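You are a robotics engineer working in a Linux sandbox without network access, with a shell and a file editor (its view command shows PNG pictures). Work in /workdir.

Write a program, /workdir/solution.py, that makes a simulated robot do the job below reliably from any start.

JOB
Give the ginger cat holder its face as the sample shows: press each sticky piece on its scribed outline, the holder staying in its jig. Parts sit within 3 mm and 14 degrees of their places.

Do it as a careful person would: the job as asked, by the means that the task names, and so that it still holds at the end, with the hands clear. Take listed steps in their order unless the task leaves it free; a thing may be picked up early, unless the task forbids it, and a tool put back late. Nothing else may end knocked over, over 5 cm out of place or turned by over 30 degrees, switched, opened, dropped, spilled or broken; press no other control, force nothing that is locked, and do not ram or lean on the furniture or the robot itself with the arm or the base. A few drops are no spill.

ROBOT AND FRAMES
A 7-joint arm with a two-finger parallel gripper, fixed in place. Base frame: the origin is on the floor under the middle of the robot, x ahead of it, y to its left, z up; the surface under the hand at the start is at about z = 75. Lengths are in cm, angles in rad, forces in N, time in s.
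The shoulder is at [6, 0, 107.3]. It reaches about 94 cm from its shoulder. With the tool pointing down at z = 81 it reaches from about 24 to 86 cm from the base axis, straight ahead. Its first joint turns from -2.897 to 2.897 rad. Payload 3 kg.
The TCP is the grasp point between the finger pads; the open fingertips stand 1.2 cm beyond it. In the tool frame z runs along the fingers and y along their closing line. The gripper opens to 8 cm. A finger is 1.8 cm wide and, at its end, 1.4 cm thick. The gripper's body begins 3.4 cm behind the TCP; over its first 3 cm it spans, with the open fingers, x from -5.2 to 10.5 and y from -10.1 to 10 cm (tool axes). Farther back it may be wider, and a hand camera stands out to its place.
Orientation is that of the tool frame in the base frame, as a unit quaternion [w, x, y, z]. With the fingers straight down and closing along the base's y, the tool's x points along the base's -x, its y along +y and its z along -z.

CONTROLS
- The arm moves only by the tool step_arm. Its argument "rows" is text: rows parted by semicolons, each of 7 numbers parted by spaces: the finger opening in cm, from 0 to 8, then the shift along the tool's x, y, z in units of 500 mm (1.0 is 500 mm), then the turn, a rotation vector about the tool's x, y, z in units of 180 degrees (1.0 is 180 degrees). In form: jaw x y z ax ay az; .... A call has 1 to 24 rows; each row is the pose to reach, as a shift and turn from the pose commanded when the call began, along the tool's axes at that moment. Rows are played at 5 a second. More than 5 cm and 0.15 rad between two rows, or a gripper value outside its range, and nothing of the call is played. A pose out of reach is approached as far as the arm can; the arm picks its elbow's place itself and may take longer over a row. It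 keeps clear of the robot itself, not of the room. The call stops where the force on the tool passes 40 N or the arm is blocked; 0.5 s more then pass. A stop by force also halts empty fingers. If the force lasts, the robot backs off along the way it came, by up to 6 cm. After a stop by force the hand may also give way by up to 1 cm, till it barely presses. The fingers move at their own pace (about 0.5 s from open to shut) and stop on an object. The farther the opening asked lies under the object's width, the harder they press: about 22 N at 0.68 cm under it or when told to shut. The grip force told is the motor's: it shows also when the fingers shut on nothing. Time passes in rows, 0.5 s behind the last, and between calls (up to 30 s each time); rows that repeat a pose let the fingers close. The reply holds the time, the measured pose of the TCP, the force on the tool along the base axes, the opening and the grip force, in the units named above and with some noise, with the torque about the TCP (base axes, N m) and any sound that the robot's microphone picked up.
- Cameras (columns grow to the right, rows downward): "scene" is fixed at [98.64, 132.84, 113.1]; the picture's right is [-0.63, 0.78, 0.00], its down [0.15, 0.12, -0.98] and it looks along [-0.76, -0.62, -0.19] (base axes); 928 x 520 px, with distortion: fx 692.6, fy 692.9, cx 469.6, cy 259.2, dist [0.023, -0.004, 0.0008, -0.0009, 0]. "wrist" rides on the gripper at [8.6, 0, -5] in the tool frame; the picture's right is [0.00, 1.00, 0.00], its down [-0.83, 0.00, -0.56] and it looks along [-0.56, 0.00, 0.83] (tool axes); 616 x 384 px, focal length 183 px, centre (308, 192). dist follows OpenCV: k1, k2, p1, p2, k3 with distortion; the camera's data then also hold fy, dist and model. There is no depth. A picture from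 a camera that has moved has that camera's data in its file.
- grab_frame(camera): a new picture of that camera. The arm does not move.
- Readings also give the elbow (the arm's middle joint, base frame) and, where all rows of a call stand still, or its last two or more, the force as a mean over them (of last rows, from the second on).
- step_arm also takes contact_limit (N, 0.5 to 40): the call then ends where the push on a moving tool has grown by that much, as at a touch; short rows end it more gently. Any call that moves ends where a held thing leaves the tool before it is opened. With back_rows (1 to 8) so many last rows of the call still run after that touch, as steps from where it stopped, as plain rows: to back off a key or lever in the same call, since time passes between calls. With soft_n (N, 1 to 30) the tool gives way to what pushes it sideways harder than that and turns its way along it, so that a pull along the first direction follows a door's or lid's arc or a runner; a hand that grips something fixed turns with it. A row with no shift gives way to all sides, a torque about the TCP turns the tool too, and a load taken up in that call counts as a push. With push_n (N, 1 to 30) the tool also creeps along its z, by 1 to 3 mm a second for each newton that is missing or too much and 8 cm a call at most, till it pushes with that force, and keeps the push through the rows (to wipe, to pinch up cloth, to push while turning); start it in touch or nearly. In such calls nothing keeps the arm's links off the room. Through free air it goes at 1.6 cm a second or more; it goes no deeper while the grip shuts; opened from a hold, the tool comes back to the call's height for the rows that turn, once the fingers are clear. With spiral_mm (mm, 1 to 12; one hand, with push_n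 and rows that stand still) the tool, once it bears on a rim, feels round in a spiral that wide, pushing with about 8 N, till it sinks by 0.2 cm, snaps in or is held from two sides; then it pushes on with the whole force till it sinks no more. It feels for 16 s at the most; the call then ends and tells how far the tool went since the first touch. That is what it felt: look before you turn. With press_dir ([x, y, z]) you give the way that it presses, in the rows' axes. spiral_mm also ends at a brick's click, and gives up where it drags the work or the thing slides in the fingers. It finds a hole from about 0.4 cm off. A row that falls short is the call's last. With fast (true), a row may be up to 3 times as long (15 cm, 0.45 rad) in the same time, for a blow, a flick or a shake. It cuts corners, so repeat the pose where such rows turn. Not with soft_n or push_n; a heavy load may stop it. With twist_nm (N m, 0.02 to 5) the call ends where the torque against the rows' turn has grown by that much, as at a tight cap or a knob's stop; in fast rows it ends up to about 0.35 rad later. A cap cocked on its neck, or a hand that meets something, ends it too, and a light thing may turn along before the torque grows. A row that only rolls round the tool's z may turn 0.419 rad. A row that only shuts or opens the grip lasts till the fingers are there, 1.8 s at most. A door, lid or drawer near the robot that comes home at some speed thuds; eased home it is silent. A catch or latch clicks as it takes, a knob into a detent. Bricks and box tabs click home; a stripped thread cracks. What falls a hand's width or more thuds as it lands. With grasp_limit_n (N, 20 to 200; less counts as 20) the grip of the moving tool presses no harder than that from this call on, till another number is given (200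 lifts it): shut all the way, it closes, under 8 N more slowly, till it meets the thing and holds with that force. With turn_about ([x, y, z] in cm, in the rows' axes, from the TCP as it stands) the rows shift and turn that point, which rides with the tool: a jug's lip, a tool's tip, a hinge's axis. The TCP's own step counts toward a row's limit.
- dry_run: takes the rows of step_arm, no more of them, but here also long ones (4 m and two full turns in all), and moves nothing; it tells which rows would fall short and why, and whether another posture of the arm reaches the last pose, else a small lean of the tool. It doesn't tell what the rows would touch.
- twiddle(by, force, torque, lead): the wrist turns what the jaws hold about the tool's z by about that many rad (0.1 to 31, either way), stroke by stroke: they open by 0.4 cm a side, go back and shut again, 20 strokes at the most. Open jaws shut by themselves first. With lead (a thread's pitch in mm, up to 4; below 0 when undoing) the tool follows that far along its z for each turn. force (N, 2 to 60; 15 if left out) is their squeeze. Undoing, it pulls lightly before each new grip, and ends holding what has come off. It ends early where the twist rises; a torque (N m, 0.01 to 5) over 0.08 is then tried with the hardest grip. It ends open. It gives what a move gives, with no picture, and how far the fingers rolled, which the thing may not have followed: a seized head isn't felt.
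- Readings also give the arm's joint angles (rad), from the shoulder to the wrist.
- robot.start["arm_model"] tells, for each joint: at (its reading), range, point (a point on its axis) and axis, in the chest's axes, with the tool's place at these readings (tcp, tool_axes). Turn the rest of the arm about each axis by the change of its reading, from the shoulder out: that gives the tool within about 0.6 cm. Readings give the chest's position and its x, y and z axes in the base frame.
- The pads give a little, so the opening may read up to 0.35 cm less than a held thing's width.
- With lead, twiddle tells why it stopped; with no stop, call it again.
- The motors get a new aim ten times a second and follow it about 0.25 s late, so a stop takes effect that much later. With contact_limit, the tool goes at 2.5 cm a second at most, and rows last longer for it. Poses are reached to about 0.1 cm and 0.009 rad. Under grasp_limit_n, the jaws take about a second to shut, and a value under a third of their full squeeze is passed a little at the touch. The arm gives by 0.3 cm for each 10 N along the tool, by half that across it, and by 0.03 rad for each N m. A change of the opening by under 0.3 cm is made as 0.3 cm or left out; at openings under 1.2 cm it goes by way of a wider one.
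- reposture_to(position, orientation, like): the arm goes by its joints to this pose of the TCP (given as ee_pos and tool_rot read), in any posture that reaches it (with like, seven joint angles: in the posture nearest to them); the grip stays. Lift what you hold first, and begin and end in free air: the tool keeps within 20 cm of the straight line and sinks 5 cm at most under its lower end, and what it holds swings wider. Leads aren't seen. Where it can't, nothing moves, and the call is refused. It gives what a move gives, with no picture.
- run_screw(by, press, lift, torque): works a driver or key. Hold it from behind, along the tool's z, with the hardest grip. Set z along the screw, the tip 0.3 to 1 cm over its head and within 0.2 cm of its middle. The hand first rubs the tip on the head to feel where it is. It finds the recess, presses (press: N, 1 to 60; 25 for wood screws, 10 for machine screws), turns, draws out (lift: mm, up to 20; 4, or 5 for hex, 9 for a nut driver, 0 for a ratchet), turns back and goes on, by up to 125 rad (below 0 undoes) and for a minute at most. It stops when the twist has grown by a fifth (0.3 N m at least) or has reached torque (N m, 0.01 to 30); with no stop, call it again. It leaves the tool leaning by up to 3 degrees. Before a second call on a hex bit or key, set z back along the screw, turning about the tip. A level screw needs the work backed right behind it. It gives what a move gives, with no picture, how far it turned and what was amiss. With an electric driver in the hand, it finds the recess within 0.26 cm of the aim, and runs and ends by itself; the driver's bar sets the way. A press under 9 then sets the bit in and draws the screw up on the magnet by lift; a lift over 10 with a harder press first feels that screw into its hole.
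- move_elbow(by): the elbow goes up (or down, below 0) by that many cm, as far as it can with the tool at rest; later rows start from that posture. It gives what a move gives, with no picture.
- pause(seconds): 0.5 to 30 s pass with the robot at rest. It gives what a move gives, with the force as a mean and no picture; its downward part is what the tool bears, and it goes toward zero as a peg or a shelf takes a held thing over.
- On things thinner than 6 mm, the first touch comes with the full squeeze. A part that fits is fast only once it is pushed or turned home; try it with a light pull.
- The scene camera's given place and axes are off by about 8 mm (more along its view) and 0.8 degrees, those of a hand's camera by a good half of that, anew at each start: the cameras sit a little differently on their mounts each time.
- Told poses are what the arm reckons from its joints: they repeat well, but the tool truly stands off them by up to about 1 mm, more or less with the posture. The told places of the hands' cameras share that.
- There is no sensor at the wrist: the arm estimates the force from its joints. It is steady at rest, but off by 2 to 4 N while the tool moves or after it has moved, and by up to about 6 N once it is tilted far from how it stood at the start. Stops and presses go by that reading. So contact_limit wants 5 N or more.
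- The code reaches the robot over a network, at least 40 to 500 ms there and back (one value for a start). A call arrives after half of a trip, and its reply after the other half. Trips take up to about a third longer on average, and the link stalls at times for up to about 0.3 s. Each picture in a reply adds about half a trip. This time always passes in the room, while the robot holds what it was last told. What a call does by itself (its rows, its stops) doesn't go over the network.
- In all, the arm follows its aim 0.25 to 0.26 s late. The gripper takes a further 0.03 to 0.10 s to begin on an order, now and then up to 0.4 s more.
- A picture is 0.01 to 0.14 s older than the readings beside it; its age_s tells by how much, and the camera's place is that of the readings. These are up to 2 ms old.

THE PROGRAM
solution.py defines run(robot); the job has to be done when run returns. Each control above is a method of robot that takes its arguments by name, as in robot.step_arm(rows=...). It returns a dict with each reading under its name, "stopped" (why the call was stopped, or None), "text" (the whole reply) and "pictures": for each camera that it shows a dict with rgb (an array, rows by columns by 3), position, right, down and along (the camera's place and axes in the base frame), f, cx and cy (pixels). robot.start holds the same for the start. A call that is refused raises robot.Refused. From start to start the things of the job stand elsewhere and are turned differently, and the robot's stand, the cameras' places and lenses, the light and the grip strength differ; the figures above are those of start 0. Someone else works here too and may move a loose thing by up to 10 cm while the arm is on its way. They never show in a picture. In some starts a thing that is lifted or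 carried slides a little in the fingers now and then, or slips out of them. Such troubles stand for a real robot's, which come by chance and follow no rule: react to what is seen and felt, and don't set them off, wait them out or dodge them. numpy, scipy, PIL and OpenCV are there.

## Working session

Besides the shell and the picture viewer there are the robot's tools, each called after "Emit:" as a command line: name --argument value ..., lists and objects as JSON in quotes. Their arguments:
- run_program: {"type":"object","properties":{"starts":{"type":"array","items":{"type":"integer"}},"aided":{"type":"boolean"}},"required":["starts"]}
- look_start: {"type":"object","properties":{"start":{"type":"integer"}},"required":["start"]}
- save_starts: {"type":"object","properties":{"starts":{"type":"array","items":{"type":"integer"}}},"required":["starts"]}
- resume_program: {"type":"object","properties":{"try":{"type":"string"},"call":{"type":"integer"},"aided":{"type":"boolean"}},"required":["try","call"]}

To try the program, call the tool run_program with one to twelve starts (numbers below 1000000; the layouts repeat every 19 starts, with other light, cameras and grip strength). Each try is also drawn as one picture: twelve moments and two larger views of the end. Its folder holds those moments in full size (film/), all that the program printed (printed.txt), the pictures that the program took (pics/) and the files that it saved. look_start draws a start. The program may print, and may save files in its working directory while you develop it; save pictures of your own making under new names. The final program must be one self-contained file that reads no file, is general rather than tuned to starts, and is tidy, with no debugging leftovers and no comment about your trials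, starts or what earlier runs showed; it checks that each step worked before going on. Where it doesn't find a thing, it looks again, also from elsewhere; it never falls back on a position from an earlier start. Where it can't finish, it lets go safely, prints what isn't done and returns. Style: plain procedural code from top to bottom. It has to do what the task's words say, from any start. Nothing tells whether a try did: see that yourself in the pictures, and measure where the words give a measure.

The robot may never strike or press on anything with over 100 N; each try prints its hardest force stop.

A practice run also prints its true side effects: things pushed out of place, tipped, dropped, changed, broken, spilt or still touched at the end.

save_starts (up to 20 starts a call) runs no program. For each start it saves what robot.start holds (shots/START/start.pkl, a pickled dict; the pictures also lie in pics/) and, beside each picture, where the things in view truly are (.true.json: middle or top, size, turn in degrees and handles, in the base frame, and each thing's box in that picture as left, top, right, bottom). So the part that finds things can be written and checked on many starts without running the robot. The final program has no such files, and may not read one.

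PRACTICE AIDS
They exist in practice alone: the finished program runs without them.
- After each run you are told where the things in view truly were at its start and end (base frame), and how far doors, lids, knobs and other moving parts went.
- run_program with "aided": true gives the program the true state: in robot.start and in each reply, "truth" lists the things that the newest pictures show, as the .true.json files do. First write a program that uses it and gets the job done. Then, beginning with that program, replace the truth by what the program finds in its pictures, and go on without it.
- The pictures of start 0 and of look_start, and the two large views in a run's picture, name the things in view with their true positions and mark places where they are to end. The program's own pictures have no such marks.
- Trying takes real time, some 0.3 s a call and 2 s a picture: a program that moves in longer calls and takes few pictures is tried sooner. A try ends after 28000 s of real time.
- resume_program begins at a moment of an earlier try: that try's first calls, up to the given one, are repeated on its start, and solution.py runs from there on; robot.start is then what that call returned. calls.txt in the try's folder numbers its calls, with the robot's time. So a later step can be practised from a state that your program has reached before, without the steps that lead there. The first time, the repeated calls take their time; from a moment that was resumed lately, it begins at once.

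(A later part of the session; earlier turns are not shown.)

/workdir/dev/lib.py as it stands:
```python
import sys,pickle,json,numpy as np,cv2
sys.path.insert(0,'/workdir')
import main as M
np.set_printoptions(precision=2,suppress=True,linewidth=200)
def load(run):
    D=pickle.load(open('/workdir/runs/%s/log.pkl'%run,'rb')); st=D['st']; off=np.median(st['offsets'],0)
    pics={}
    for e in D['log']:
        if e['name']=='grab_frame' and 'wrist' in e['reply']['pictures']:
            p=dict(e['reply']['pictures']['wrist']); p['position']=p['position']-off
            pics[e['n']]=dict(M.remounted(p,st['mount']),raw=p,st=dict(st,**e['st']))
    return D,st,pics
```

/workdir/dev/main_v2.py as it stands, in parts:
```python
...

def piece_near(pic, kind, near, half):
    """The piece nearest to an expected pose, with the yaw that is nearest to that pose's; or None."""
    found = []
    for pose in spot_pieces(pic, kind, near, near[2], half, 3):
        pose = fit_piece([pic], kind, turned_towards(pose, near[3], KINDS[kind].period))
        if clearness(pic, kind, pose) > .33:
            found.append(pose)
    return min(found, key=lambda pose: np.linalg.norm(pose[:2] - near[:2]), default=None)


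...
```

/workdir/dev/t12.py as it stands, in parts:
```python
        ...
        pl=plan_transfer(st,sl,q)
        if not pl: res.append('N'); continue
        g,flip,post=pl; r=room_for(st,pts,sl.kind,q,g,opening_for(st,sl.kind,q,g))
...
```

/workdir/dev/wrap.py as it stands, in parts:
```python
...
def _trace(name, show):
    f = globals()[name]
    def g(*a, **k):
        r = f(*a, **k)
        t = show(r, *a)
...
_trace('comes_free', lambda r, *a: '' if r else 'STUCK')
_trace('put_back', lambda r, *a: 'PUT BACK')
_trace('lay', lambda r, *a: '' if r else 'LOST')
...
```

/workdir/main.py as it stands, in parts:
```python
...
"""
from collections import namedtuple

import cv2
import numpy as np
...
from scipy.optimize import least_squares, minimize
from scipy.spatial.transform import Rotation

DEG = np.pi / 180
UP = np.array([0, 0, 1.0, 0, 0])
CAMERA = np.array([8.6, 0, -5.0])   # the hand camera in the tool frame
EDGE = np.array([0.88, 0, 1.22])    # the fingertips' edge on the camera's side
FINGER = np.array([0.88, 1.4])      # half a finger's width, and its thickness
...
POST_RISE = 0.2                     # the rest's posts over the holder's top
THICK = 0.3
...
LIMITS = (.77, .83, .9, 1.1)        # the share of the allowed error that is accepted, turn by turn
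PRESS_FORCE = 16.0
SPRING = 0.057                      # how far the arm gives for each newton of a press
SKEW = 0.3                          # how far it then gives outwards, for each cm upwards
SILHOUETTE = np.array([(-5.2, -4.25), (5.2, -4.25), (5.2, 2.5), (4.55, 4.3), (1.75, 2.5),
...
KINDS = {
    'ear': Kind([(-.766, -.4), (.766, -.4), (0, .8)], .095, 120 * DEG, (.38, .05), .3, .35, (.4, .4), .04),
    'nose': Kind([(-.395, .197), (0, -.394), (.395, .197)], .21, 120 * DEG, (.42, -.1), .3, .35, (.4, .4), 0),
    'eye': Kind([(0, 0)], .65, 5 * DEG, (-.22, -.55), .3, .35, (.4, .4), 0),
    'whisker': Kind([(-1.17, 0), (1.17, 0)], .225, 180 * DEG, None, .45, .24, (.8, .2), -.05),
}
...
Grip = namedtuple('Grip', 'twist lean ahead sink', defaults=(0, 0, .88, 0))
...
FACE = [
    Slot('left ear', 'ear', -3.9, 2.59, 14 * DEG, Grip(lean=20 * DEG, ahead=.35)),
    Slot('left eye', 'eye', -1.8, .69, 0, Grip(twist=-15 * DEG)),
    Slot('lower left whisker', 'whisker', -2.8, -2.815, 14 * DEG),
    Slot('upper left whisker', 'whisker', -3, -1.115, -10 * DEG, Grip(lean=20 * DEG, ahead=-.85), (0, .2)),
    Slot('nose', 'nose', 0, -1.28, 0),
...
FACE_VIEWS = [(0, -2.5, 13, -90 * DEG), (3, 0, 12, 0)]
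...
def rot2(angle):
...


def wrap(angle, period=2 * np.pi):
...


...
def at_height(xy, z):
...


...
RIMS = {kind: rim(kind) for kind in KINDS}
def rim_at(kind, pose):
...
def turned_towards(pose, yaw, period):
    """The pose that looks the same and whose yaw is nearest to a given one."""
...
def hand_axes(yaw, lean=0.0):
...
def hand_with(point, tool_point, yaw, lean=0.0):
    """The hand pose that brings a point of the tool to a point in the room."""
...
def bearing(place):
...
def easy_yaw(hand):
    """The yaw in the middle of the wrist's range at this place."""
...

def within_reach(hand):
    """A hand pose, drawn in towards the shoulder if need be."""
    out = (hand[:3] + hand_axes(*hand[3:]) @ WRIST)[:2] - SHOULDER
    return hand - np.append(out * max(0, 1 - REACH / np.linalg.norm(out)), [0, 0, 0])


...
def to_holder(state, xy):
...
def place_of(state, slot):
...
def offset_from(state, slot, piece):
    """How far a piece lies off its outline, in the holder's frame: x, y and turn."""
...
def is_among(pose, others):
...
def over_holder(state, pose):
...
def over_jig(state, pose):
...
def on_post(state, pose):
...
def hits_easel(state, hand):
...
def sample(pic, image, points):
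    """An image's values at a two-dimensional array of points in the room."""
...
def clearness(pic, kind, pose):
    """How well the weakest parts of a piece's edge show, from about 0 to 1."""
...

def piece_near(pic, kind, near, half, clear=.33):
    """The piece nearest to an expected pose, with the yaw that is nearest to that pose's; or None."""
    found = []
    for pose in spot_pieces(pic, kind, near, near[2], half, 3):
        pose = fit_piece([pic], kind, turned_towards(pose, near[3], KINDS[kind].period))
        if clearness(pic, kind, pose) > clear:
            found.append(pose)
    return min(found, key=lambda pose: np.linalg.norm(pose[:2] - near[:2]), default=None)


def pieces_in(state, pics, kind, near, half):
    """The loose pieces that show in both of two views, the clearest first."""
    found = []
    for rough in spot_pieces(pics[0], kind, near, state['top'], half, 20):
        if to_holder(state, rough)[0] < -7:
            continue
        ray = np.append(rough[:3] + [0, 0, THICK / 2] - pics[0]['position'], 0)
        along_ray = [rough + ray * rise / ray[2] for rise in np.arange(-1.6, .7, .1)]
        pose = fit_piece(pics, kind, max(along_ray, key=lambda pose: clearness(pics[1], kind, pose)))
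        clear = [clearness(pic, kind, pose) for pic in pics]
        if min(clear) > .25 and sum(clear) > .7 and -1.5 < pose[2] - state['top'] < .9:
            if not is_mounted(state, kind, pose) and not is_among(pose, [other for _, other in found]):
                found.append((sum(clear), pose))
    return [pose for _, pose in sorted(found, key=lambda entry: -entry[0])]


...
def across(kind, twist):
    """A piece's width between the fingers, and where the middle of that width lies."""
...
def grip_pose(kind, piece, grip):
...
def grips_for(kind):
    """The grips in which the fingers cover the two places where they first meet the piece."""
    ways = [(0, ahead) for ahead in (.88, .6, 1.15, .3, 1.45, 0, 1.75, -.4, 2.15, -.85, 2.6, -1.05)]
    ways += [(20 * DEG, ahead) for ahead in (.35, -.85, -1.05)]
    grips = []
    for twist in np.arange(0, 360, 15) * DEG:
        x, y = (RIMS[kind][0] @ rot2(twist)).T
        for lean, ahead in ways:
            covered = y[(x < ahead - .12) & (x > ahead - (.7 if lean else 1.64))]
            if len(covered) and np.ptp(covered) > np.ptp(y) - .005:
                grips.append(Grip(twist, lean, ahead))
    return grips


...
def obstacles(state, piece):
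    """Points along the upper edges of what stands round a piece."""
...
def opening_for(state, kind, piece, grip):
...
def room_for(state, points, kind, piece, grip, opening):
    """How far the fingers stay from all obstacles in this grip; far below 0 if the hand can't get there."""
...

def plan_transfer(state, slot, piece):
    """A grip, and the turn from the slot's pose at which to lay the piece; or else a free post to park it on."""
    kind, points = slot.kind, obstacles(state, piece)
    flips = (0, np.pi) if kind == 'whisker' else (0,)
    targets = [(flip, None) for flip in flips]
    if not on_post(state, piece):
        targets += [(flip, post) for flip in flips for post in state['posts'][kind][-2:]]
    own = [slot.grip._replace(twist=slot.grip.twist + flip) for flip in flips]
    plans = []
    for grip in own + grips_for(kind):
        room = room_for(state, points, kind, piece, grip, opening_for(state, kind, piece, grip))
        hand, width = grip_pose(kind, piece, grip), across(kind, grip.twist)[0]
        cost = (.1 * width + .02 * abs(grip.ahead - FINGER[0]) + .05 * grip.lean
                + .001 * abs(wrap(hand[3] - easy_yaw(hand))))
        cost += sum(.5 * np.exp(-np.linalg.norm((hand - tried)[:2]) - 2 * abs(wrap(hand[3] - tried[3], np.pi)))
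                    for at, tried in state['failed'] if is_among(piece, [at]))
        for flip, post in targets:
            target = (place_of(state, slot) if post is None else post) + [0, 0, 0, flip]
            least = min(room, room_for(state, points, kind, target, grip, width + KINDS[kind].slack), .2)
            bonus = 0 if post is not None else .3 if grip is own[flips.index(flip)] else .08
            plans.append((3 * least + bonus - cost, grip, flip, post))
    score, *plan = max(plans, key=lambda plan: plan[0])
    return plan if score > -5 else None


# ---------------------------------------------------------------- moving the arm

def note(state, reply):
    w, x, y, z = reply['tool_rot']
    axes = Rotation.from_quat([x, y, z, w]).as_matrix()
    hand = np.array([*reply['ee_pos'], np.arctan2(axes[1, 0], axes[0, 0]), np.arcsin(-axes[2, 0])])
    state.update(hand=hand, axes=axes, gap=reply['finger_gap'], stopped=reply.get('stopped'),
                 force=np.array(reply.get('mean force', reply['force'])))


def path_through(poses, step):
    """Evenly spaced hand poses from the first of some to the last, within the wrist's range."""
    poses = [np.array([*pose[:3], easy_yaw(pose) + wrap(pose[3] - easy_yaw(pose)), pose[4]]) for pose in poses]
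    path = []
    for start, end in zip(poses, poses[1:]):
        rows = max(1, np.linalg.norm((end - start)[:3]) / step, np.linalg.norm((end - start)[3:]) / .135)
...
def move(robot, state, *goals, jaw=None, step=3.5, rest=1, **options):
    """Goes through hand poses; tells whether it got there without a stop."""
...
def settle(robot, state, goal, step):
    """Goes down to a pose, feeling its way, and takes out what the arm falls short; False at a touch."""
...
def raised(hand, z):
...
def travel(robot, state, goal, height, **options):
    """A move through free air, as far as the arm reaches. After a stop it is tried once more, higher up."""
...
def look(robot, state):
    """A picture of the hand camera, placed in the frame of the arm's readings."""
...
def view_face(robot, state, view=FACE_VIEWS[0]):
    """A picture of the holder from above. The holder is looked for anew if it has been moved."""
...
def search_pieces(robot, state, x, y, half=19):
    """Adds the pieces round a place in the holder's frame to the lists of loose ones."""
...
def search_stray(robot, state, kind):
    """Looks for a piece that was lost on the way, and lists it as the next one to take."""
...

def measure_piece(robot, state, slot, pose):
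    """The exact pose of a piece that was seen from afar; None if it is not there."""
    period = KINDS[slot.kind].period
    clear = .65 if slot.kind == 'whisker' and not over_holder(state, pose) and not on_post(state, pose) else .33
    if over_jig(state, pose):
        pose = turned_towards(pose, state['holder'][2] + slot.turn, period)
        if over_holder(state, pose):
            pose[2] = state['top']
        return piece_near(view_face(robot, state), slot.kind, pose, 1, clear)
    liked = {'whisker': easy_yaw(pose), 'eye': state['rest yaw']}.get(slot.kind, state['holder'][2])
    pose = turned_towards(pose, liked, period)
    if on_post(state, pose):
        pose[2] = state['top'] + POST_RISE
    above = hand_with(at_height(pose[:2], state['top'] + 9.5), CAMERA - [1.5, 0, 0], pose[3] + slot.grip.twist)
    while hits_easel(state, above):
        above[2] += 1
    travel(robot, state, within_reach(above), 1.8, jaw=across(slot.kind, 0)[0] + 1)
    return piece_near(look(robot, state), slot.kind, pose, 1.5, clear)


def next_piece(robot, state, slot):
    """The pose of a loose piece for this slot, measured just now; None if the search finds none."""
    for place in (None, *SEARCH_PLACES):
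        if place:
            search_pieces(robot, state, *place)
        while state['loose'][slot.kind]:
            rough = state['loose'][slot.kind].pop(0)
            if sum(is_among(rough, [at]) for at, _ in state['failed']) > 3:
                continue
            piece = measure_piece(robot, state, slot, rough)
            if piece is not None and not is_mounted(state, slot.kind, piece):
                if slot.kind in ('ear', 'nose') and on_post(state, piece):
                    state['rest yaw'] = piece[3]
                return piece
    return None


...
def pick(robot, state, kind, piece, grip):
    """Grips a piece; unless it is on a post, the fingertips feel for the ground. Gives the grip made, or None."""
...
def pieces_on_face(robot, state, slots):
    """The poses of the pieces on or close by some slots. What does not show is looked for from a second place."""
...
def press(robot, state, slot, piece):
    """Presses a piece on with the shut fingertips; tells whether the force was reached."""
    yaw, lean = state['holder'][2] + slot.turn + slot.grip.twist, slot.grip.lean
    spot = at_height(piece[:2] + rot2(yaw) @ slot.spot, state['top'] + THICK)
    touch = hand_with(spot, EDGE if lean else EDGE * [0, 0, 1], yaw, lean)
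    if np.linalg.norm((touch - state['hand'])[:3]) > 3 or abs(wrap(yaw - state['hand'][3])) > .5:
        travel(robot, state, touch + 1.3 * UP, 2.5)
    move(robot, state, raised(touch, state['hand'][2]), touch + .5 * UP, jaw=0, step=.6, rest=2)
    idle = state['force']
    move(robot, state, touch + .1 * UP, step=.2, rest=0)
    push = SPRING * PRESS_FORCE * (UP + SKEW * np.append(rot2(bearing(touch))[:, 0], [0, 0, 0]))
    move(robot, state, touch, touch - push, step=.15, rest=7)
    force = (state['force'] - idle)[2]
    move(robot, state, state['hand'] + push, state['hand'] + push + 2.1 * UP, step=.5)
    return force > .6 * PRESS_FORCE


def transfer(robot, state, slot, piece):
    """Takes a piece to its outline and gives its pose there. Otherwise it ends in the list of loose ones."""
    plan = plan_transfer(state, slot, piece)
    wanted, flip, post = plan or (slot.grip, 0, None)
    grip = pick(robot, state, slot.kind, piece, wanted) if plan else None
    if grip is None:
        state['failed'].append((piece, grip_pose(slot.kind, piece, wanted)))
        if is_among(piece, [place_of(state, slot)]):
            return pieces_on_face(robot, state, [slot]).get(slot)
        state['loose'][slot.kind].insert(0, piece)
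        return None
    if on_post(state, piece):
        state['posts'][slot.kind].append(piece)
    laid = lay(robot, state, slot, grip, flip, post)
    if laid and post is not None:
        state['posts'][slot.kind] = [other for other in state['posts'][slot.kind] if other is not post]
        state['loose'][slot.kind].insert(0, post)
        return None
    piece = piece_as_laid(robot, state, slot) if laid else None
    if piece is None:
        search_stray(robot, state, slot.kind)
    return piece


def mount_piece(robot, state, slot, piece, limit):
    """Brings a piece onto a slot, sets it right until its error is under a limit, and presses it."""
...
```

```bash
cd /workdir && python3 - <<'E'
s=open('main.py').read()
def rep(a,b,c=1):
    global s
    assert s.count(a)==c,(a,s.count(a)); s=s.replace(a,b)
rep("""def piece_near(pic, kind, near, half, clear=.33):""","""def piece_near(pic, kind, near, half):""")
rep("""        if clearness(pic, kind, pose) > clear:""","""        if clearness(pic, kind, pose) > .33:""")
rep('''def pieces_in(state, pics''','''def has_colour(state, pic, kind, pose):
    """Tells a whisker from pale lines and edges, by the colour of the first one that was measured."""
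    if kind != 'whisker':
        return True
    line = at_height(pose[:2] + np.outer(np.linspace(-1, 1, 9), rot2(pose[3])[:, 0]), pose[2] + THICK)
    r, g, b = np.log(np.median(sample(pic, pic['rgb'], line[None])[0], 0) + 8)
    tint = np.array([r - g, b - g])
    miss = np.linalg.norm(tint - state.setdefault('cream', tint))
    return on_post(state, pose) and miss < .25 or miss < .17 * clearness(pic, kind, pose)


def pieces_in(state, pics''')
a=s.index("def measure_piece("); b=s.index("def next_piece(")
s=s[:a]+'''def look_at_piece(robot, state, slot, pose):
    """A picture from close above a loose piece, with the hand turned ready to take it."""
    above = hand_with(at_height(pose[:2], state['top'] + 9.5), CAMERA - [1.5, 0, 0], pose[3] + slot.grip.twist)
    while hits_easel(state, above):
        above[2] += 1
    travel(robot, state, within_reach(above), 1.8, jaw=across(slot.kind, 0)[0] + 1)
    return look(robot, state)


def measure_piece(robot, state, slot, pose):
    """The exact pose of a piece that was seen from afar; None if it is not there."""
    liked = {'whisker': easy_yaw(pose), 'eye': state['rest yaw']}.get(slot.kind, state['holder'][2])
    pose = turned_towards(pose, state['holder'][2] + slot.turn if over_jig(state, pose) else liked, KINDS[slot.kind].period)
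    pose[2] = state['top'] + POST_RISE if on_post(state, pose) else state['top'] if over_holder(state, pose) else pose[2]
    for view in FACE_VIEWS if over_jig(state, pose) else [None]:
        pic = view_face(robot, state, view) if view else look_at_piece(robot, state, slot, pose)
        piece = piece_near(pic, slot.kind, pose, 1 if view else 1.5)
        if piece is not None and has_colour(state, pic, slot.kind, piece):
            return piece
    return None


'''+s[b:]
rep('''    grips = []
    for twist in np.arange(0, 360, 15) * DEG:
''','''    grips = []
    for twist in np.arange(0, 360, 15) * DEG:
''')
rep("if len(covered) and np.ptp(covered) > np.ptp(y) - .005:","if len(covered) and np.ptp(covered) > np.ptp(y) - .005 and not .5 < np.ptp(y) / np.ptp(x) / 3 < .7:")
open('main.py','w').write(s)
E
cd dev; python3 -c "
from lib import *
for t in range(0,91,15):
    x,y=(M.RIMS['whisker'][0]@M.rot2(t*M.DEG)).T; print(t,np.ptp(y),np.ptp(x), abs(x[y.argmax()]-x[y.argmin()]), abs(x[y.argmax()]-x[y.argmin()])/np.ptp(y))
for k in('ear','nose'):
  for t in range(0,61,15):
    x,y=(M.RIMS[k][0]@M.rot2(t*M.DEG)).T; print(k,t,np.ptp(y), abs(x[y.argmax()]-x[y.argmin()])/np.ptp(y))
"; cd ..; python3 dev/fails.py 020_start{12,15,16,17,18,7,1,2,9,10} | grep "ok  " | grep -E "ear p|nose p" | sed -E 's/ +/ /g' | cut -c1-200
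```

```text
0 0.4499995389495894 2.78997261272338 2.2567378249557875 5.014978082474426
15 1.0556209222110509 2.710028283631807 2.2591949342062705 2.1401574056284085
30 1.6195903553844606 2.475346735127947 2.0076246229368415 1.2395879095367104
45 2.103120433535945 2.1021915232868333 1.6179813451809597 0.769324152521628
60 2.4741865721818312 1.6188238072412275 1.2154216042260697 0.4912408861528438
75 2.7094010785590457 1.055387012850911 0.6333094068870496 0.2337451667450674
90 2.78997261272338 0.4499995389495893 0.003593761481520797 0.001288099196792048
ear 0 1.3872827960659135 0.5165359750040353
ear 15 1.5473199858809392 0.27786000528717175
ear 30 1.6067082448534924 0.0399763944392421
ear 45 1.5801239769881938 0.19349488219417865
ear 60 1.513731744326142 0.5242079044395733
nose 0 1.0107715142675493 0.38099901850789697
nose 15 1.091594034976845 0.1912670032150848
nose 30 1.1283305055576633 0.059152698242754896
nose 45 1.116576297961105 0.11496392498968955
nose 60 1.1029710192573177 0.34856522745176743
196 ok nose pa [ 1.43 -0.28 76.25 -0.55] true [ 1.44 -0.37 76.20 -1.00 0.00] (([0. , 0. , 0.88, 0. ]), 0, False) 77.26/1.48 76.74/1.48 76.26S/1.48 76.26/0.94 76.94/0.94
41 ok ear pat [ 9.66 4.10 75.01 2.55] true [ 9.69 4.32 75.00 2.00 0.00] (([0. , 0. , 0.6, 0. ]), 0, True) 77.25/1.99 75.86/1.99 75.04S/1.99 75.06/1.30
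171 ok nose pa [ 2.80 0.31 76.27 1.45] true [ 2.79 0.22 76.20 -1.00 0.00] (([0. , 0. , 0.88, 0. ]), 0, False) 77.28/1.47 76.71/1.47 76.27S/1.47 76.30/0.97 76.94/0.97
172 ok nose pa [ 1.60 -0.32 76.23 0.17] true [ 1.62 -0.43 76.20 0.00 0.00] (([0. , 0. , 0.88, 0. ]), 0, False) 77.20/1.44 76.72/1.44 76.25S/1.44 76.25/0.95 76.98/0.95
128 ok nose pa [ 1.45 -0.26 76.19 0.15] true [ 1.50 -0.31 76.20 0.00 0.00] (([0. , 0. , 0.88, 0. ]), 0, False) 77.14/1.46 76.65/1.46 76.20S/1.46 76.23/0.93 76.91/0.93
159 ok ear pat [ 16.09 4.80 75.56 2.45] true [ 16.12 4.95 75.60 3.00 0.00] (([0. , 0. , 0.88, 0. ]), 0, False) 77.19/1.94 76.32/1.94 75.56S/1.94 75.56/1.29
157 ok ear pat [18.85 5.00 76.47 -8.33] true [ 18.85 5.05 76.40 -53.00 0.00] (([300.02, 0. , 1.45, 0. ]), 0, False) 77.42/2.40 76.46/2.40 76.46/1.44
139 ok nose pa [ 3.61 0.86 76.27 0.55] true [ 3.61 0.71 76.20 0.00 0.00] (([0. , 0. , 0.88, 0. ]), 0, False) 77.18/1.49 76.74/1.49 76.25S/1.45 76.25/0.99 76.93/0.99
42 ok ear pat [17.47 3.74 75.58 -3.44] true [17.42 3.92 75.60 -4.00 0.00] (([0. , 0. , 0.6, 0. ]), 0, True) 77.20/1.98 76.48/1.98 76.38/1.98 75.58S/2.00 75.58/1.30
154 ok nose pa [11.70 6.12 75.61 -3.22] true [11.63 6.06 75.60 -4.00 0.00] (([0. , 0. , 0.88, 0. ]), 0, False) 77.28/1.60 76.42/1.60 75.59S/1.60 75.56/0.93
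172 ok ear pat [14.01 4.20 76.44 -5.13] true [14.06 4.38 76.40 -5.00 0.00] (([300.02, 0. , 1.45, 0. ]), 0, False) 77.37/2.42 76.35/2.42 76.37/1.43
88 ok ear pat [ 7.13 3.64 75.03 11.48] true [ 7.24 3.84 75.00 -36.00 0.00] (([0. , 0. , 1.45, 0. ]), 0, True) 77.23/1.96 75.86/1.96 75.00S/1.96 75.00/1.32
```

```bash
cd /workdir && python3 - <<'E'
s=open('main.py').read()
def rep(a,b,c=1):
    global s
    assert s.count(a)==c,(a,s.count(a)); s=s.replace(a,b)
rep(" and not .5 < np.ptp(y) / np.ptp(x) / 3 < .7:",":")
rep('''    for twist in np.arange(0, 360, 15) * DEG:
''','''    for twist in np.radians([0, 75, 90, 105, 180, 255, 270, 285] if kind == 'whisker' else range(0, 360, 15)):
''')
rep('''    return [pose for _, pose in sorted(found, key=lambda entry: -entry[0])]
''','''    found = [pose for _, pose in sorted(found, key=lambda entry: -entry[0])]
    return [pose for pose in found if any(has_colour(state, pic, kind, pose) for pic in pics)]
''')
rep("by the colour of the first one that was measured.","by the colour of the first one that was found.")
a=s.index("def plan_transfer("); b=s.index("# ---------------------------------------------------------------- moving the arm")
s=s[:a]+'''def plan_transfer(state, slot, piece):
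    """A grip, the turn from the slot's pose at which to lay the piece, and a post if it must be parked first.

    None if no grip has room enough.
    """
    kind, points = slot.kind, obstacles(state, piece)
    flips = (0, np.pi) if kind == 'whisker' else (0,)
    targets = [(flip, None) for flip in flips]
    if not on_post(state, piece):
        targets += [(flip, post) for flip in flips for post in state['posts'][kind][-2:]]
    failures = [hand for at, hand in state['failed'] if is_among(piece, [at])]
    own = [slot.grip._replace(twist=slot.grip.twist + flip) for flip in flips]
    plans = []
    for grip in own + grips_for(kind):
        room = min(room_for(state, points, kind, piece, grip, opening_for(state, kind, piece, grip)), .2)
        if room < (-1 if on_post(state, piece) else .02 + .1 * len(failures)):
            continue
        hand, width = grip_pose(kind, piece, grip), across(kind, grip.twist)[0]
        cost = .1 * width + .02 * abs(grip.ahead - FINGER[0]) + .05 * grip.lean + .001 * abs(wrap(hand[3] - easy_yaw(hand)))
        cost += sum(.5 * np.exp(-np.linalg.norm((hand - tried)[:2]) - 2 * abs(wrap(hand[3] - tried[3], np.pi)))
                    for tried in failures)
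        for flip, post in targets:
            target = (place_of(state, slot) if post is None else post) + [0, 0, 0, flip]
            least = min(room, room_for(state, points, kind, target, grip, width + KINDS[kind].slack))
            bonus = 0 if post is not None else .3 if grip is own[flips.index(flip)] else .08
            plans.append((3 * least + bonus - cost, grip, flip, post))
    score, *plan = max(plans, key=lambda plan: plan[0], default=[-9])
    return plan if score > -5 else None


def plan_slide(state, slot, piece):
    """The hand's first and last pose for dragging a piece onto its outline close by, or else into the open."""
    kind, points = slot.kind, obstacles(state, piece)
    target = turned_towards(place_of(state, slot), piece[3], KINDS[kind].period)
    if not is_among(piece, [target]):
        edges = cKDTree(points[:, :2])
        target = max((piece + [*rot2(heading) @ [1.2, 0], 0, 0] for heading in np.arange(0, 360, 20) * DEG),
                     key=lambda pose: edges.query(rim_at(kind, pose)[0])[0].min())
    plans = []
    for twist in np.arange(0, 360, 15) * DEG:
        for lean, ahead, side in product((0, 20 * DEG), (.88, .3, 1.45), (0, -1, 1)):
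            grip = Grip(twist, lean, 0 if lean else ahead, -THICK)
            poses = [pose + [*rot2(pose[3] + twist) @ [0, side], 0, 0] for pose in (piece, target)]
            room = min(room_for(state, points, kind, pose, grip._replace(sink=0), 0) for pose in poses)
            score = min(room, .3) - .05 * (abs(side) + abs(grip.ahead - FINGER[0]))
            plans.append((score, *(grip_pose(kind, pose, grip) for pose in poses)))
    score, *plan = max(plans, key=lambda plan: plan[0])
    return plan if score > -.1 else None


'''+s[b:]
rep("from collections import namedtuple\n","from collections import namedtuple\nfrom itertools import product\n")
rep("from scipy.spatial.transform","from scipy.spatial import cKDTree\nfrom scipy.spatial.transform")
rep('''    push = SPRING * PRESS_FORCE * (UP + SKEW * np.append(rot2(bearing(touch))[:, 0], [0, 0, 0]))
''','''    push = give(touch, PRESS_FORCE)
''')
rep('''def within_reach(hand):''','''def give(hand, force):
    """How far the hand gives way when it presses down with a force."""
    return SPRING * force * np.array([*rot2(bearing(hand)) @ [SKEW, 0], 1, 0, 0])


def within_reach(hand):''')
a=s.index("def transfer("); b=s.index("    if on_post(state, piece):\n        state['posts']")
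s=s[:a]+'''def slide(robot, state, slot, piece):
    """Drags a piece that the fingers can't get round, with the shut fingertips resting lightly on it."""
    start, end = plan_slide(state, slot, piece) or (None, None)
    if start is None:
        return
    ready = raised(start + .7 * UP, start[2] + state['top'] + .7 - piece[2])
    travel(robot, state, ready, 2.5, jaw=0, step=2.5)
    if settle(robot, state, start + .4 * UP, .35) and not move(robot, state, start - .5 * UP, step=.06, contact_limit=5):
        down = (state['hand'] - start)[2] * UP - give(start, SLIDE_FORCE)
        move(robot, state, start + down, end + down, step=.08, rest=3)
    move(robot, state, raised(state['hand'] + give(start, SLIDE_FORCE), ready[2] + .7), step=.4)


def transfer(robot, state, slot, piece):
    """Takes a piece to its outline and gives its pose there. Otherwise it ends in the list of loose ones."""
    wanted, flip, post = plan_transfer(state, slot, piece) or (None, 0, None)
    grip = pick(robot, state, slot.kind, piece, wanted) if wanted else None
    if grip is None:
        state['failed'].append((piece, grip_pose(slot.kind, piece, wanted or slot.grip)))
        if not wanted and not on_post(state, piece):
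            slide(robot, state, slot, piece)
        if is_among(piece, [place_of(state, slot)]):
            return pieces_on_face(robot, state, [slot]).get(slot)
        state['let go at'] = piece[:2]
        search_stray(robot, state, slot.kind)
        return None
'''+s[b:]
rep("PRESS_FORCE = 16.0\n","PRESS_FORCE = 16.0\nSLIDE_FORCE = 4.0\n")
open('main.py','w').write(s)
E
grep -n "def search_stray" -A9 main.py; cd dev; sed -i "s/if not pl: res.append('N'); continue/if not pl: t=time.time(); ps=plan_slide(st,sl,q); res.append('S%.1f(%.1f,%.1f)'%(time.time()-t,x,y) if ps else 'N(%.1f,%.1f)'%(x,y)); continue/" t12.py; python3 t12.py
```

```text
789:def search_stray(robot, state, kind):
790-    """Looks for a piece that was lost on the way, and lists it as the next one to take."""
791-    known = list(state['loose'][kind])
792-    search_pieces(robot, state, *to_holder(state, state['let go at']), 9)
793-    new = sorted(state['loose'][kind][len(known):], key=lambda pose: (not over_holder(state, pose), over_jig(state, pose)))
794-    state['loose'][kind] = new[:1] + known + new[1:]
795-
796-
797-def look_at_piece(robot, state, slot, pose):
798-    """A picture from close above a loose piece, with the hand turned ready to take it."""
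left ear [ 0.   20.    0.35  0.  ] 0 False room lay 1.00 regrip 1.00 0.05s
     oooooooooosssssssssssxxxxxxxxx
left eye [-15.     0.     0.88   0.  ] 0 False room lay 0.68 regrip 0.68 0.05s
     ddoooooooooooooooooooooosxxxxx
lower left whisker [0.   0.   0.88 0.  ] 0 False room lay 0.79 regrip 0.69 0.03s
     S0.2(10.3,-2.9)ddd(12.3,-3.0:0.04)ooooooooooooooooosxxxxxxxx
upper left whisker [ 0.   20.   -0.85  0.  ] 0 False room lay 0.13 regrip 0.05 0.02s
     S0.1(-2.3,-1.2)S0.1(-2.4,-1.5)d(-1.9,-0.9:0.02)oooooooossssssssssssxxxxxxx
nose [0.   0.   0.88 0.  ] 0 False room lay 0.27 regrip 0.27 0.11s
     S0.2(6.2,2.3)S0.2(6.2,2.6)ddddddooooooooooooooossssssx
right ear [0.   0.   0.88 0.  ] 0 False room lay 1.00 regrip 1.00 0.05s
     dddddoooooooooooooooxxxxxxxxxx
right eye [15.    0.    0.88  0.  ] 0 False room lay 0.68 regrip 0.68 0.06s
     ddddoooooossssssssssssssxxxxxx
lower right whisker [0.   0.   0.88 0.  ] 0 False room lay 0.79 regrip 0.70 0.03s
     dddddddddoooooosxxxxxxxxxxxxxx
upper right whisker [ 0.    0.   -0.85  0.  ] 0 False room lay 0.18 regrip 0.10 0.03s
     S0.2(17.7,-2.1)dddddoooooooossss(15.0,-2.0:0.05)xxxxxxxxxxxx
```

```bash
cd /workdir && python3 - <<'E'
s=open('main.py').read()
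def rep(a,b,c=1):
    global s
    assert s.count(a)==c,(a,s.count(a)); s=s.replace(a,b)
rep('''    plans = []
    for twist in np.arange(0, 360, 15) * DEG:
        for lean, ahead, side in product((0, 20 * DEG), (.88, .3, 1.45), (0, -1, 1)):
            grip = Grip(twist, lean, 0 if lean else ahead, -THICK)
            poses = [pose + [*rot2(pose[3] + twist) @ [0, side], 0, 0] for pose in (piece, target)]
            room = min(room_for(state, points, kind, pose, grip._replace(sink=0), 0) for pose in poses)
            score = min(room, .3) - .05 * (abs(side) + abs(grip.ahead - FINGER[0]))
            plans.append((score, *(grip_pose(kind, pose, grip) for pose in poses)))
''','''    plans, ways = [], [(0, .88), (0, .3), (0, 1.45), (20 * DEG, 0)]
    for twist, way, side in product(np.arange(0, 360, 15) * DEG, ways, (0, -1, 1)):
        grip = Grip(twist, *way)
        poses = [pose + [*rot2(pose[3] + twist) @ [0, side], 0, 0] for pose in (piece, target)]
        room = min(room_for(state, points, kind, pose, grip, 0) for pose in poses)
        score = min(room, .3) - .05 * (abs(side) + abs(grip.ahead - FINGER[0]))
        plans.append((score, *(grip_pose(kind, pose, grip) + THICK * UP for pose in poses)))
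''')
rep('''def search_stray(robot, state, kind):
    """Looks for a piece that was lost on the way, and lists it as the next one to take."""
    known = list(state['loose'][kind])
    search_pieces(robot, state, *to_holder(state, state['let go at']), 9)
    new = sorted(state['loose'][kind][len(known):], key=lambda pose: (not over_holder(state, pose), over_jig(state, pose)))
''','''def search_stray(robot, state, kind, near):
    """Looks for a piece round the place where it was last known to be, and lists it as the next one to take."""
    known = list(state['loose'][kind])
    search_pieces(robot, state, *to_holder(state, near), 9)
    new = sorted(state['loose'][kind][len(known):], key=lambda pose: np.linalg.norm(pose[:2] - near[:2]))
''')
rep('''        state['let go at'] = piece[:2]
        search_stray(robot, state, slot.kind)
''','''        search_stray(robot, state, slot.kind, piece)
''')
rep('''        search_stray(robot, state, slot.kind)
''','''        search_stray(robot, state, slot.kind, state['let go at'])
''')
open('main.py','w').write(s)
s=open('dev/wrap.py').read()
rep("_trace('put_back'","_trace('plan_slide', lambda r, st, sl, p: str(r and [np.r_[to_holder(st, h[:3] + hand_axes(*h[3:]) @ EDGE), wrap(h[3] - st['holder'][2]) / DEG, h[4] / DEG] for h in r]) + ' ')\n_trace('slide', lambda r, *a: 'SLID')\n_trace('put_back'")
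open('dev/wrap.py','w').write(s)
E
cat > dev/mkres.py <<'E'
# usage: mkres.py run:call:slot[:done,done] ...  -> prints an experiment that resumes at those moments
import sys,pickle,base64,zlib,numpy as np
S=[]
for a in sys.argv[1:]:
    run,n,slot,*done=a.split(':'); n=int(n)
    D=pickle.load(open('/workdir/runs/%s/log.pkl'%run,'rb')); st={k:D['st'][k] for k in('mount','outlines','pattern','offsets','top','rest yaw')}
    st.update(D['log'][n]['st']); st['pattern']=st['pattern'].astype(np.float32)
    S.append((st,int(slot),[int(d) for d in done[0].split(',')] if done else []))
print('import base64,zlib\n_STS = _pickle.loads(zlib.decompress(base64.b64decode(%r)))'%base64.b64encode(zlib.compress(pickle.dumps(S))))
print('''
_CAP = 900
def _experiment(robot):
    here = np.array(robot.start['ee_pos'])
    st, k, done = min(_STS, key=lambda s: np.linalg.norm(s[0]['hand'][:3] - here))
    state = dict(st, failed=[], loose={k: [] for k in KINDS}, posts={k: [] for k in KINDS}, lying={FACE[d]: np.zeros(3) for d in done}, pressed={})
    note(state, robot.start); slot = FACE[k]
    search_pieces(robot, state, 15, 0); search_pieces(robot, state, 3, 0)
    L = state['loose'][slot.kind]; posts = [p for p in L if on_post(state, p)]
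    state['posts'][slot.kind] = posts[:0]
    if slot.kind == 'ear': state['posts']['ear'] = [posts[0] + [*rot2(state['rest yaw']) @ [4.8 if to_holder(state, posts[0])[0] < 17 else -4.8, 0], 0, 0]]
    L.sort(key=lambda p: on_post(state, p))
    for _ in range(2):
        if mount_piece(robot, state, slot, None, .67): break
    print('RESULT', [offset_from(state, s, p) for s, p in pieces_on_face(robot, state, [slot]).items()])
''')
E
python3 dev/mkres.py 020_start12:31:0 020_start17:31:0 020_start9:31:0 020_start9:199:3:0,1,2 > dev/exp10.py; cat main.py dev/wrap.py dev/exp10.py > solution.py; python3 -c "import solution"
```

```text
(no output)
```

Emit:
resume_program --try "020_start12" --call 31 --aided true

```text
start 12: the program ran to its end; ended at 171 s after 70 calls; force stops 0; side effects: none; picture: runs/021_start12/film.png
truly, at the start (base frame, cm): nose patch middle [33.4, 65.1, 76.6], turned -1.0 degrees; eye patch middle [29.8, 65.3, 76.6], turned -1.0 degrees; eye patch middle [37.0, 65.2, 76.6], turned -1.0 degrees; ear patch middle [31.5, 60.6, 76.6], turned -1.0 degrees; ear patch middle [36.3, 60.5, 76.6], turned -1.0 degrees; cream whisker middle [29.6, 55.1, 76.6], turned 89.0 degrees; cream whisker middle [33.2, 55.0, 76.6], turned 89.0 degrees; cream whisker middle [36.8, 55.0, 76.6], turned 89.0 degrees; cream whisker middle [40.4, 54.9, 76.6], turned 89.0 degrees
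truly, at the end (base frame, cm): nose patch middle [33.4, 65.3, 76.6], turned -1.0 degrees; eye patch middle [29.8, 65.4, 76.6], turned -1.0 degrees; eye patch middle [37.0, 65.3, 76.6], turned -1.0 degrees; ear patch middle [13.3, 58.7, 76.4], turned 14.0 degrees; ear patch middle [27.1, 57.8, 75.2], turned -22.0 degrees; cream whisker middle [29.6, 55.2, 76.6], turned 89.0 degrees; cream whisker middle [33.2, 55.2, 76.6], turned 89.0 degrees; cream whisker middle [36.8, 55.1, 76.6], turned 89.0 degrees; cream whisker middle [40.4, 55.0, 76.6], turned 89.0 degrees; ginger cat holder middle [17.2, 55.9, 76.0], turned 0.0 degrees; steel jig plate middle [17.2, 56.0, 75.5], turned 0.0 degrees; leather patch middle [20.4, 68.7, 75.6], turned -165.0 degrees; leather patch middle [20.5, 68.7, 75.4], turned -164.0 degrees; leather patch middle [20.1, 68.8, 75.3], turned -166.0 degrees; leather patch middle [20.5, 68.7, 75.2], turned -163.0 degrees; sample middle [3.8, 55.1, 79.9], turned 0.0 degrees
RESULT [array([0.04, 0.09, 0.  ])]
wall 188 {'search_pieces': 6, 'measure_piece': 5, 'pick': 1, 'lay': 0, 'press': 1, 'track_holder': 0}
errors
```

Emit:
resume_program --try "020_start17" --call 31 --aided true

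```text
start 17: the program ran to its end; ended at 201 s after 74 calls; force stops 0; side effects: none; picture: runs/022_start17/film.png
truly, at the start (base frame, cm): nose patch middle [33.7, 64.3, 76.6], turned -4.0 degrees; eye patch middle [30.1, 64.7, 76.6], turned -4.0 degrees; eye patch middle [37.3, 64.2, 76.6], turned -4.0 degrees; ear patch middle [31.6, 59.9, 76.6], turned -4.0 degrees; ear patch middle [36.4, 59.6, 76.6], turned -4.0 degrees; cream whisker middle [29.4, 54.5, 76.6], turned 86.0 degrees; cream whisker middle [33.0, 54.2, 76.6], turned 86.0 degrees; cream whisker middle [36.6, 54.0, 76.6], turned 86.0 degrees; cream whisker middle [40.2, 53.8, 76.6], turned 86.0 degrees
truly, at the end (base frame, cm): nose patch middle [33.7, 64.4, 76.6], turned -4.0 degrees; eye patch middle [30.1, 64.8, 76.6], turned -4.0 degrees; eye patch middle [37.3, 64.2, 76.6], turned -4.0 degrees; ear patch middle [18.2, 59.7, 76.1], turned 16.0 degrees; ear patch middle [13.3, 58.7, 76.4], turned 14.0 degrees; cream whisker middle [29.4, 54.6, 76.6], turned 86.0 degrees; cream whisker middle [33.0, 54.3, 76.6], turned 86.0 degrees; cream whisker middle [36.6, 54.1, 76.6], turned 86.0 degrees; cream whisker middle [40.2, 53.8, 76.6], turned 86.0 degrees; ginger cat holder middle [17.2, 55.9, 76.0], turned 0.0 degrees; steel jig plate middle [17.2, 56.0, 75.5], turned 0.0 degrees; leather patch middle [20.4, 68.7, 75.6], turned -165.0 degrees; leather patch middle [20.6, 68.7, 75.4], turned -164.0 degrees; leather patch middle [20.2, 68.8, 75.3], turned -166.0 degrees; leather patch middle [20.6, 68.7, 75.2], turned -163.0 degrees; pattern sheet middle [5.5, 68.8, 75.0], its own corners [[5.1, 75.2, 75.2], [-0.7, 70.6, 75.0], [5.8, 62.3, 75.0], [11.6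, 66.9, 75.0]], 100% lying open
RESULT [array([-0.01,  0.05,  0.  ])]
wall 173 {'search_pieces': 6, 'measure_piece': 5, 'pick': 1, 'lay': 0, 'press': 1, 'track_holder': 0}
errors
```

Emit:
resume_program --try "020_start9" --call 31 --aided true

```text
start 9: the program ran to its end; ended at 295 s after 100 calls; force stops 0; side effects: none; picture: runs/023_start9/film.png
truly, at the start (base frame, cm): nose patch middle [58.2, 41.5, 76.6], turned -45.0 degrees; eye patch middle [55.7, 44.1, 76.6], turned -45.0 degrees; eye patch middle [60.8, 39.0, 76.6], turned -45.0 degrees; ear patch middle [53.7, 39.5, 76.6], turned -45.0 degrees; ear patch middle [57.1, 36.1, 76.6], turned -45.0 degrees; cream whisker middle [48.5, 36.8, 76.6], turned 45.0 degrees; cream whisker middle [51.0, 34.3, 76.6], turned 45.0 degrees; cream whisker middle [53.6, 31.8, 76.6], turned 45.0 degrees; cream whisker middle [56.1, 29.2, 76.6], turned 45.0 degrees; patch rest middle [55.6, 36.3, 75.7], turned -45.0 degrees; ginger cat holder middle [41.1, 45.1, 76.0], turned -45.0 degrees; steel jig plate middle [41.2, 45.1, 75.5], turned -45.0 degrees; leather patch middle [52.3, 51.8, 75.6], turned 150.0 degrees; leather patch middle [52.5, 51.7, 75.4], turned 151.0 degrees; leather patch middle [52.5, 51.7, 75.2], turned 152.0 degrees; leather patch middle [52.3, 52.1, 75.3], turned 149.0 degrees
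truly, at the end (base frame, cm): nose patch middle [58.2, 41.5, 76.6], turned -45.0 degrees; eye patch middle [55.7, 44.1, 76.6], turned -45.0 degrees; eye patch middle [60.8, 39.0, 76.6], turned -45.0 degrees; ear patch middle [44.9, 48.4, 75.9], turned -34.0 degrees; ear patch middle [57.1, 36.2, 76.6], turned -45.0 degrees; cream whisker middle [48.5, 36.9, 76.6], turned 45.0 degrees; cream whisker middle [51.0, 34.3, 76.6], turned 45.0 degrees; cream whisker middle [53.6, 31.8, 76.6], turned 45.0 degrees; cream whisker middle [56.1, 29.3, 76.6], turned 45.0 degrees; ginger cat holder middle [42.9, 44.6, 76.0], turned -52.0 degrees; steel jig plate middle [43.0, 44.7, 75.5], turned -53.0 degrees; sample middle [31.1, 54.0, 79.9], turned -45.0 degrees; leather patch middle [52.3, 51.8, 75.6], turned 150.0 degrees; leather patch middle [52.3, 52.1, 75.3], turned 149.0 degrees; leather patch middle [52.5, 51.7, 75.4], turned 151.0 degrees; leather patch middle [52.5, 51.7, 75.2], turned 152.0 degrees
RESULT []
wall 212 {'search_pieces': 10, 'measure_piece': 8, 'pick': 0, 'lay': 0, 'press': 0, 'track_holder': 0}
errors
```

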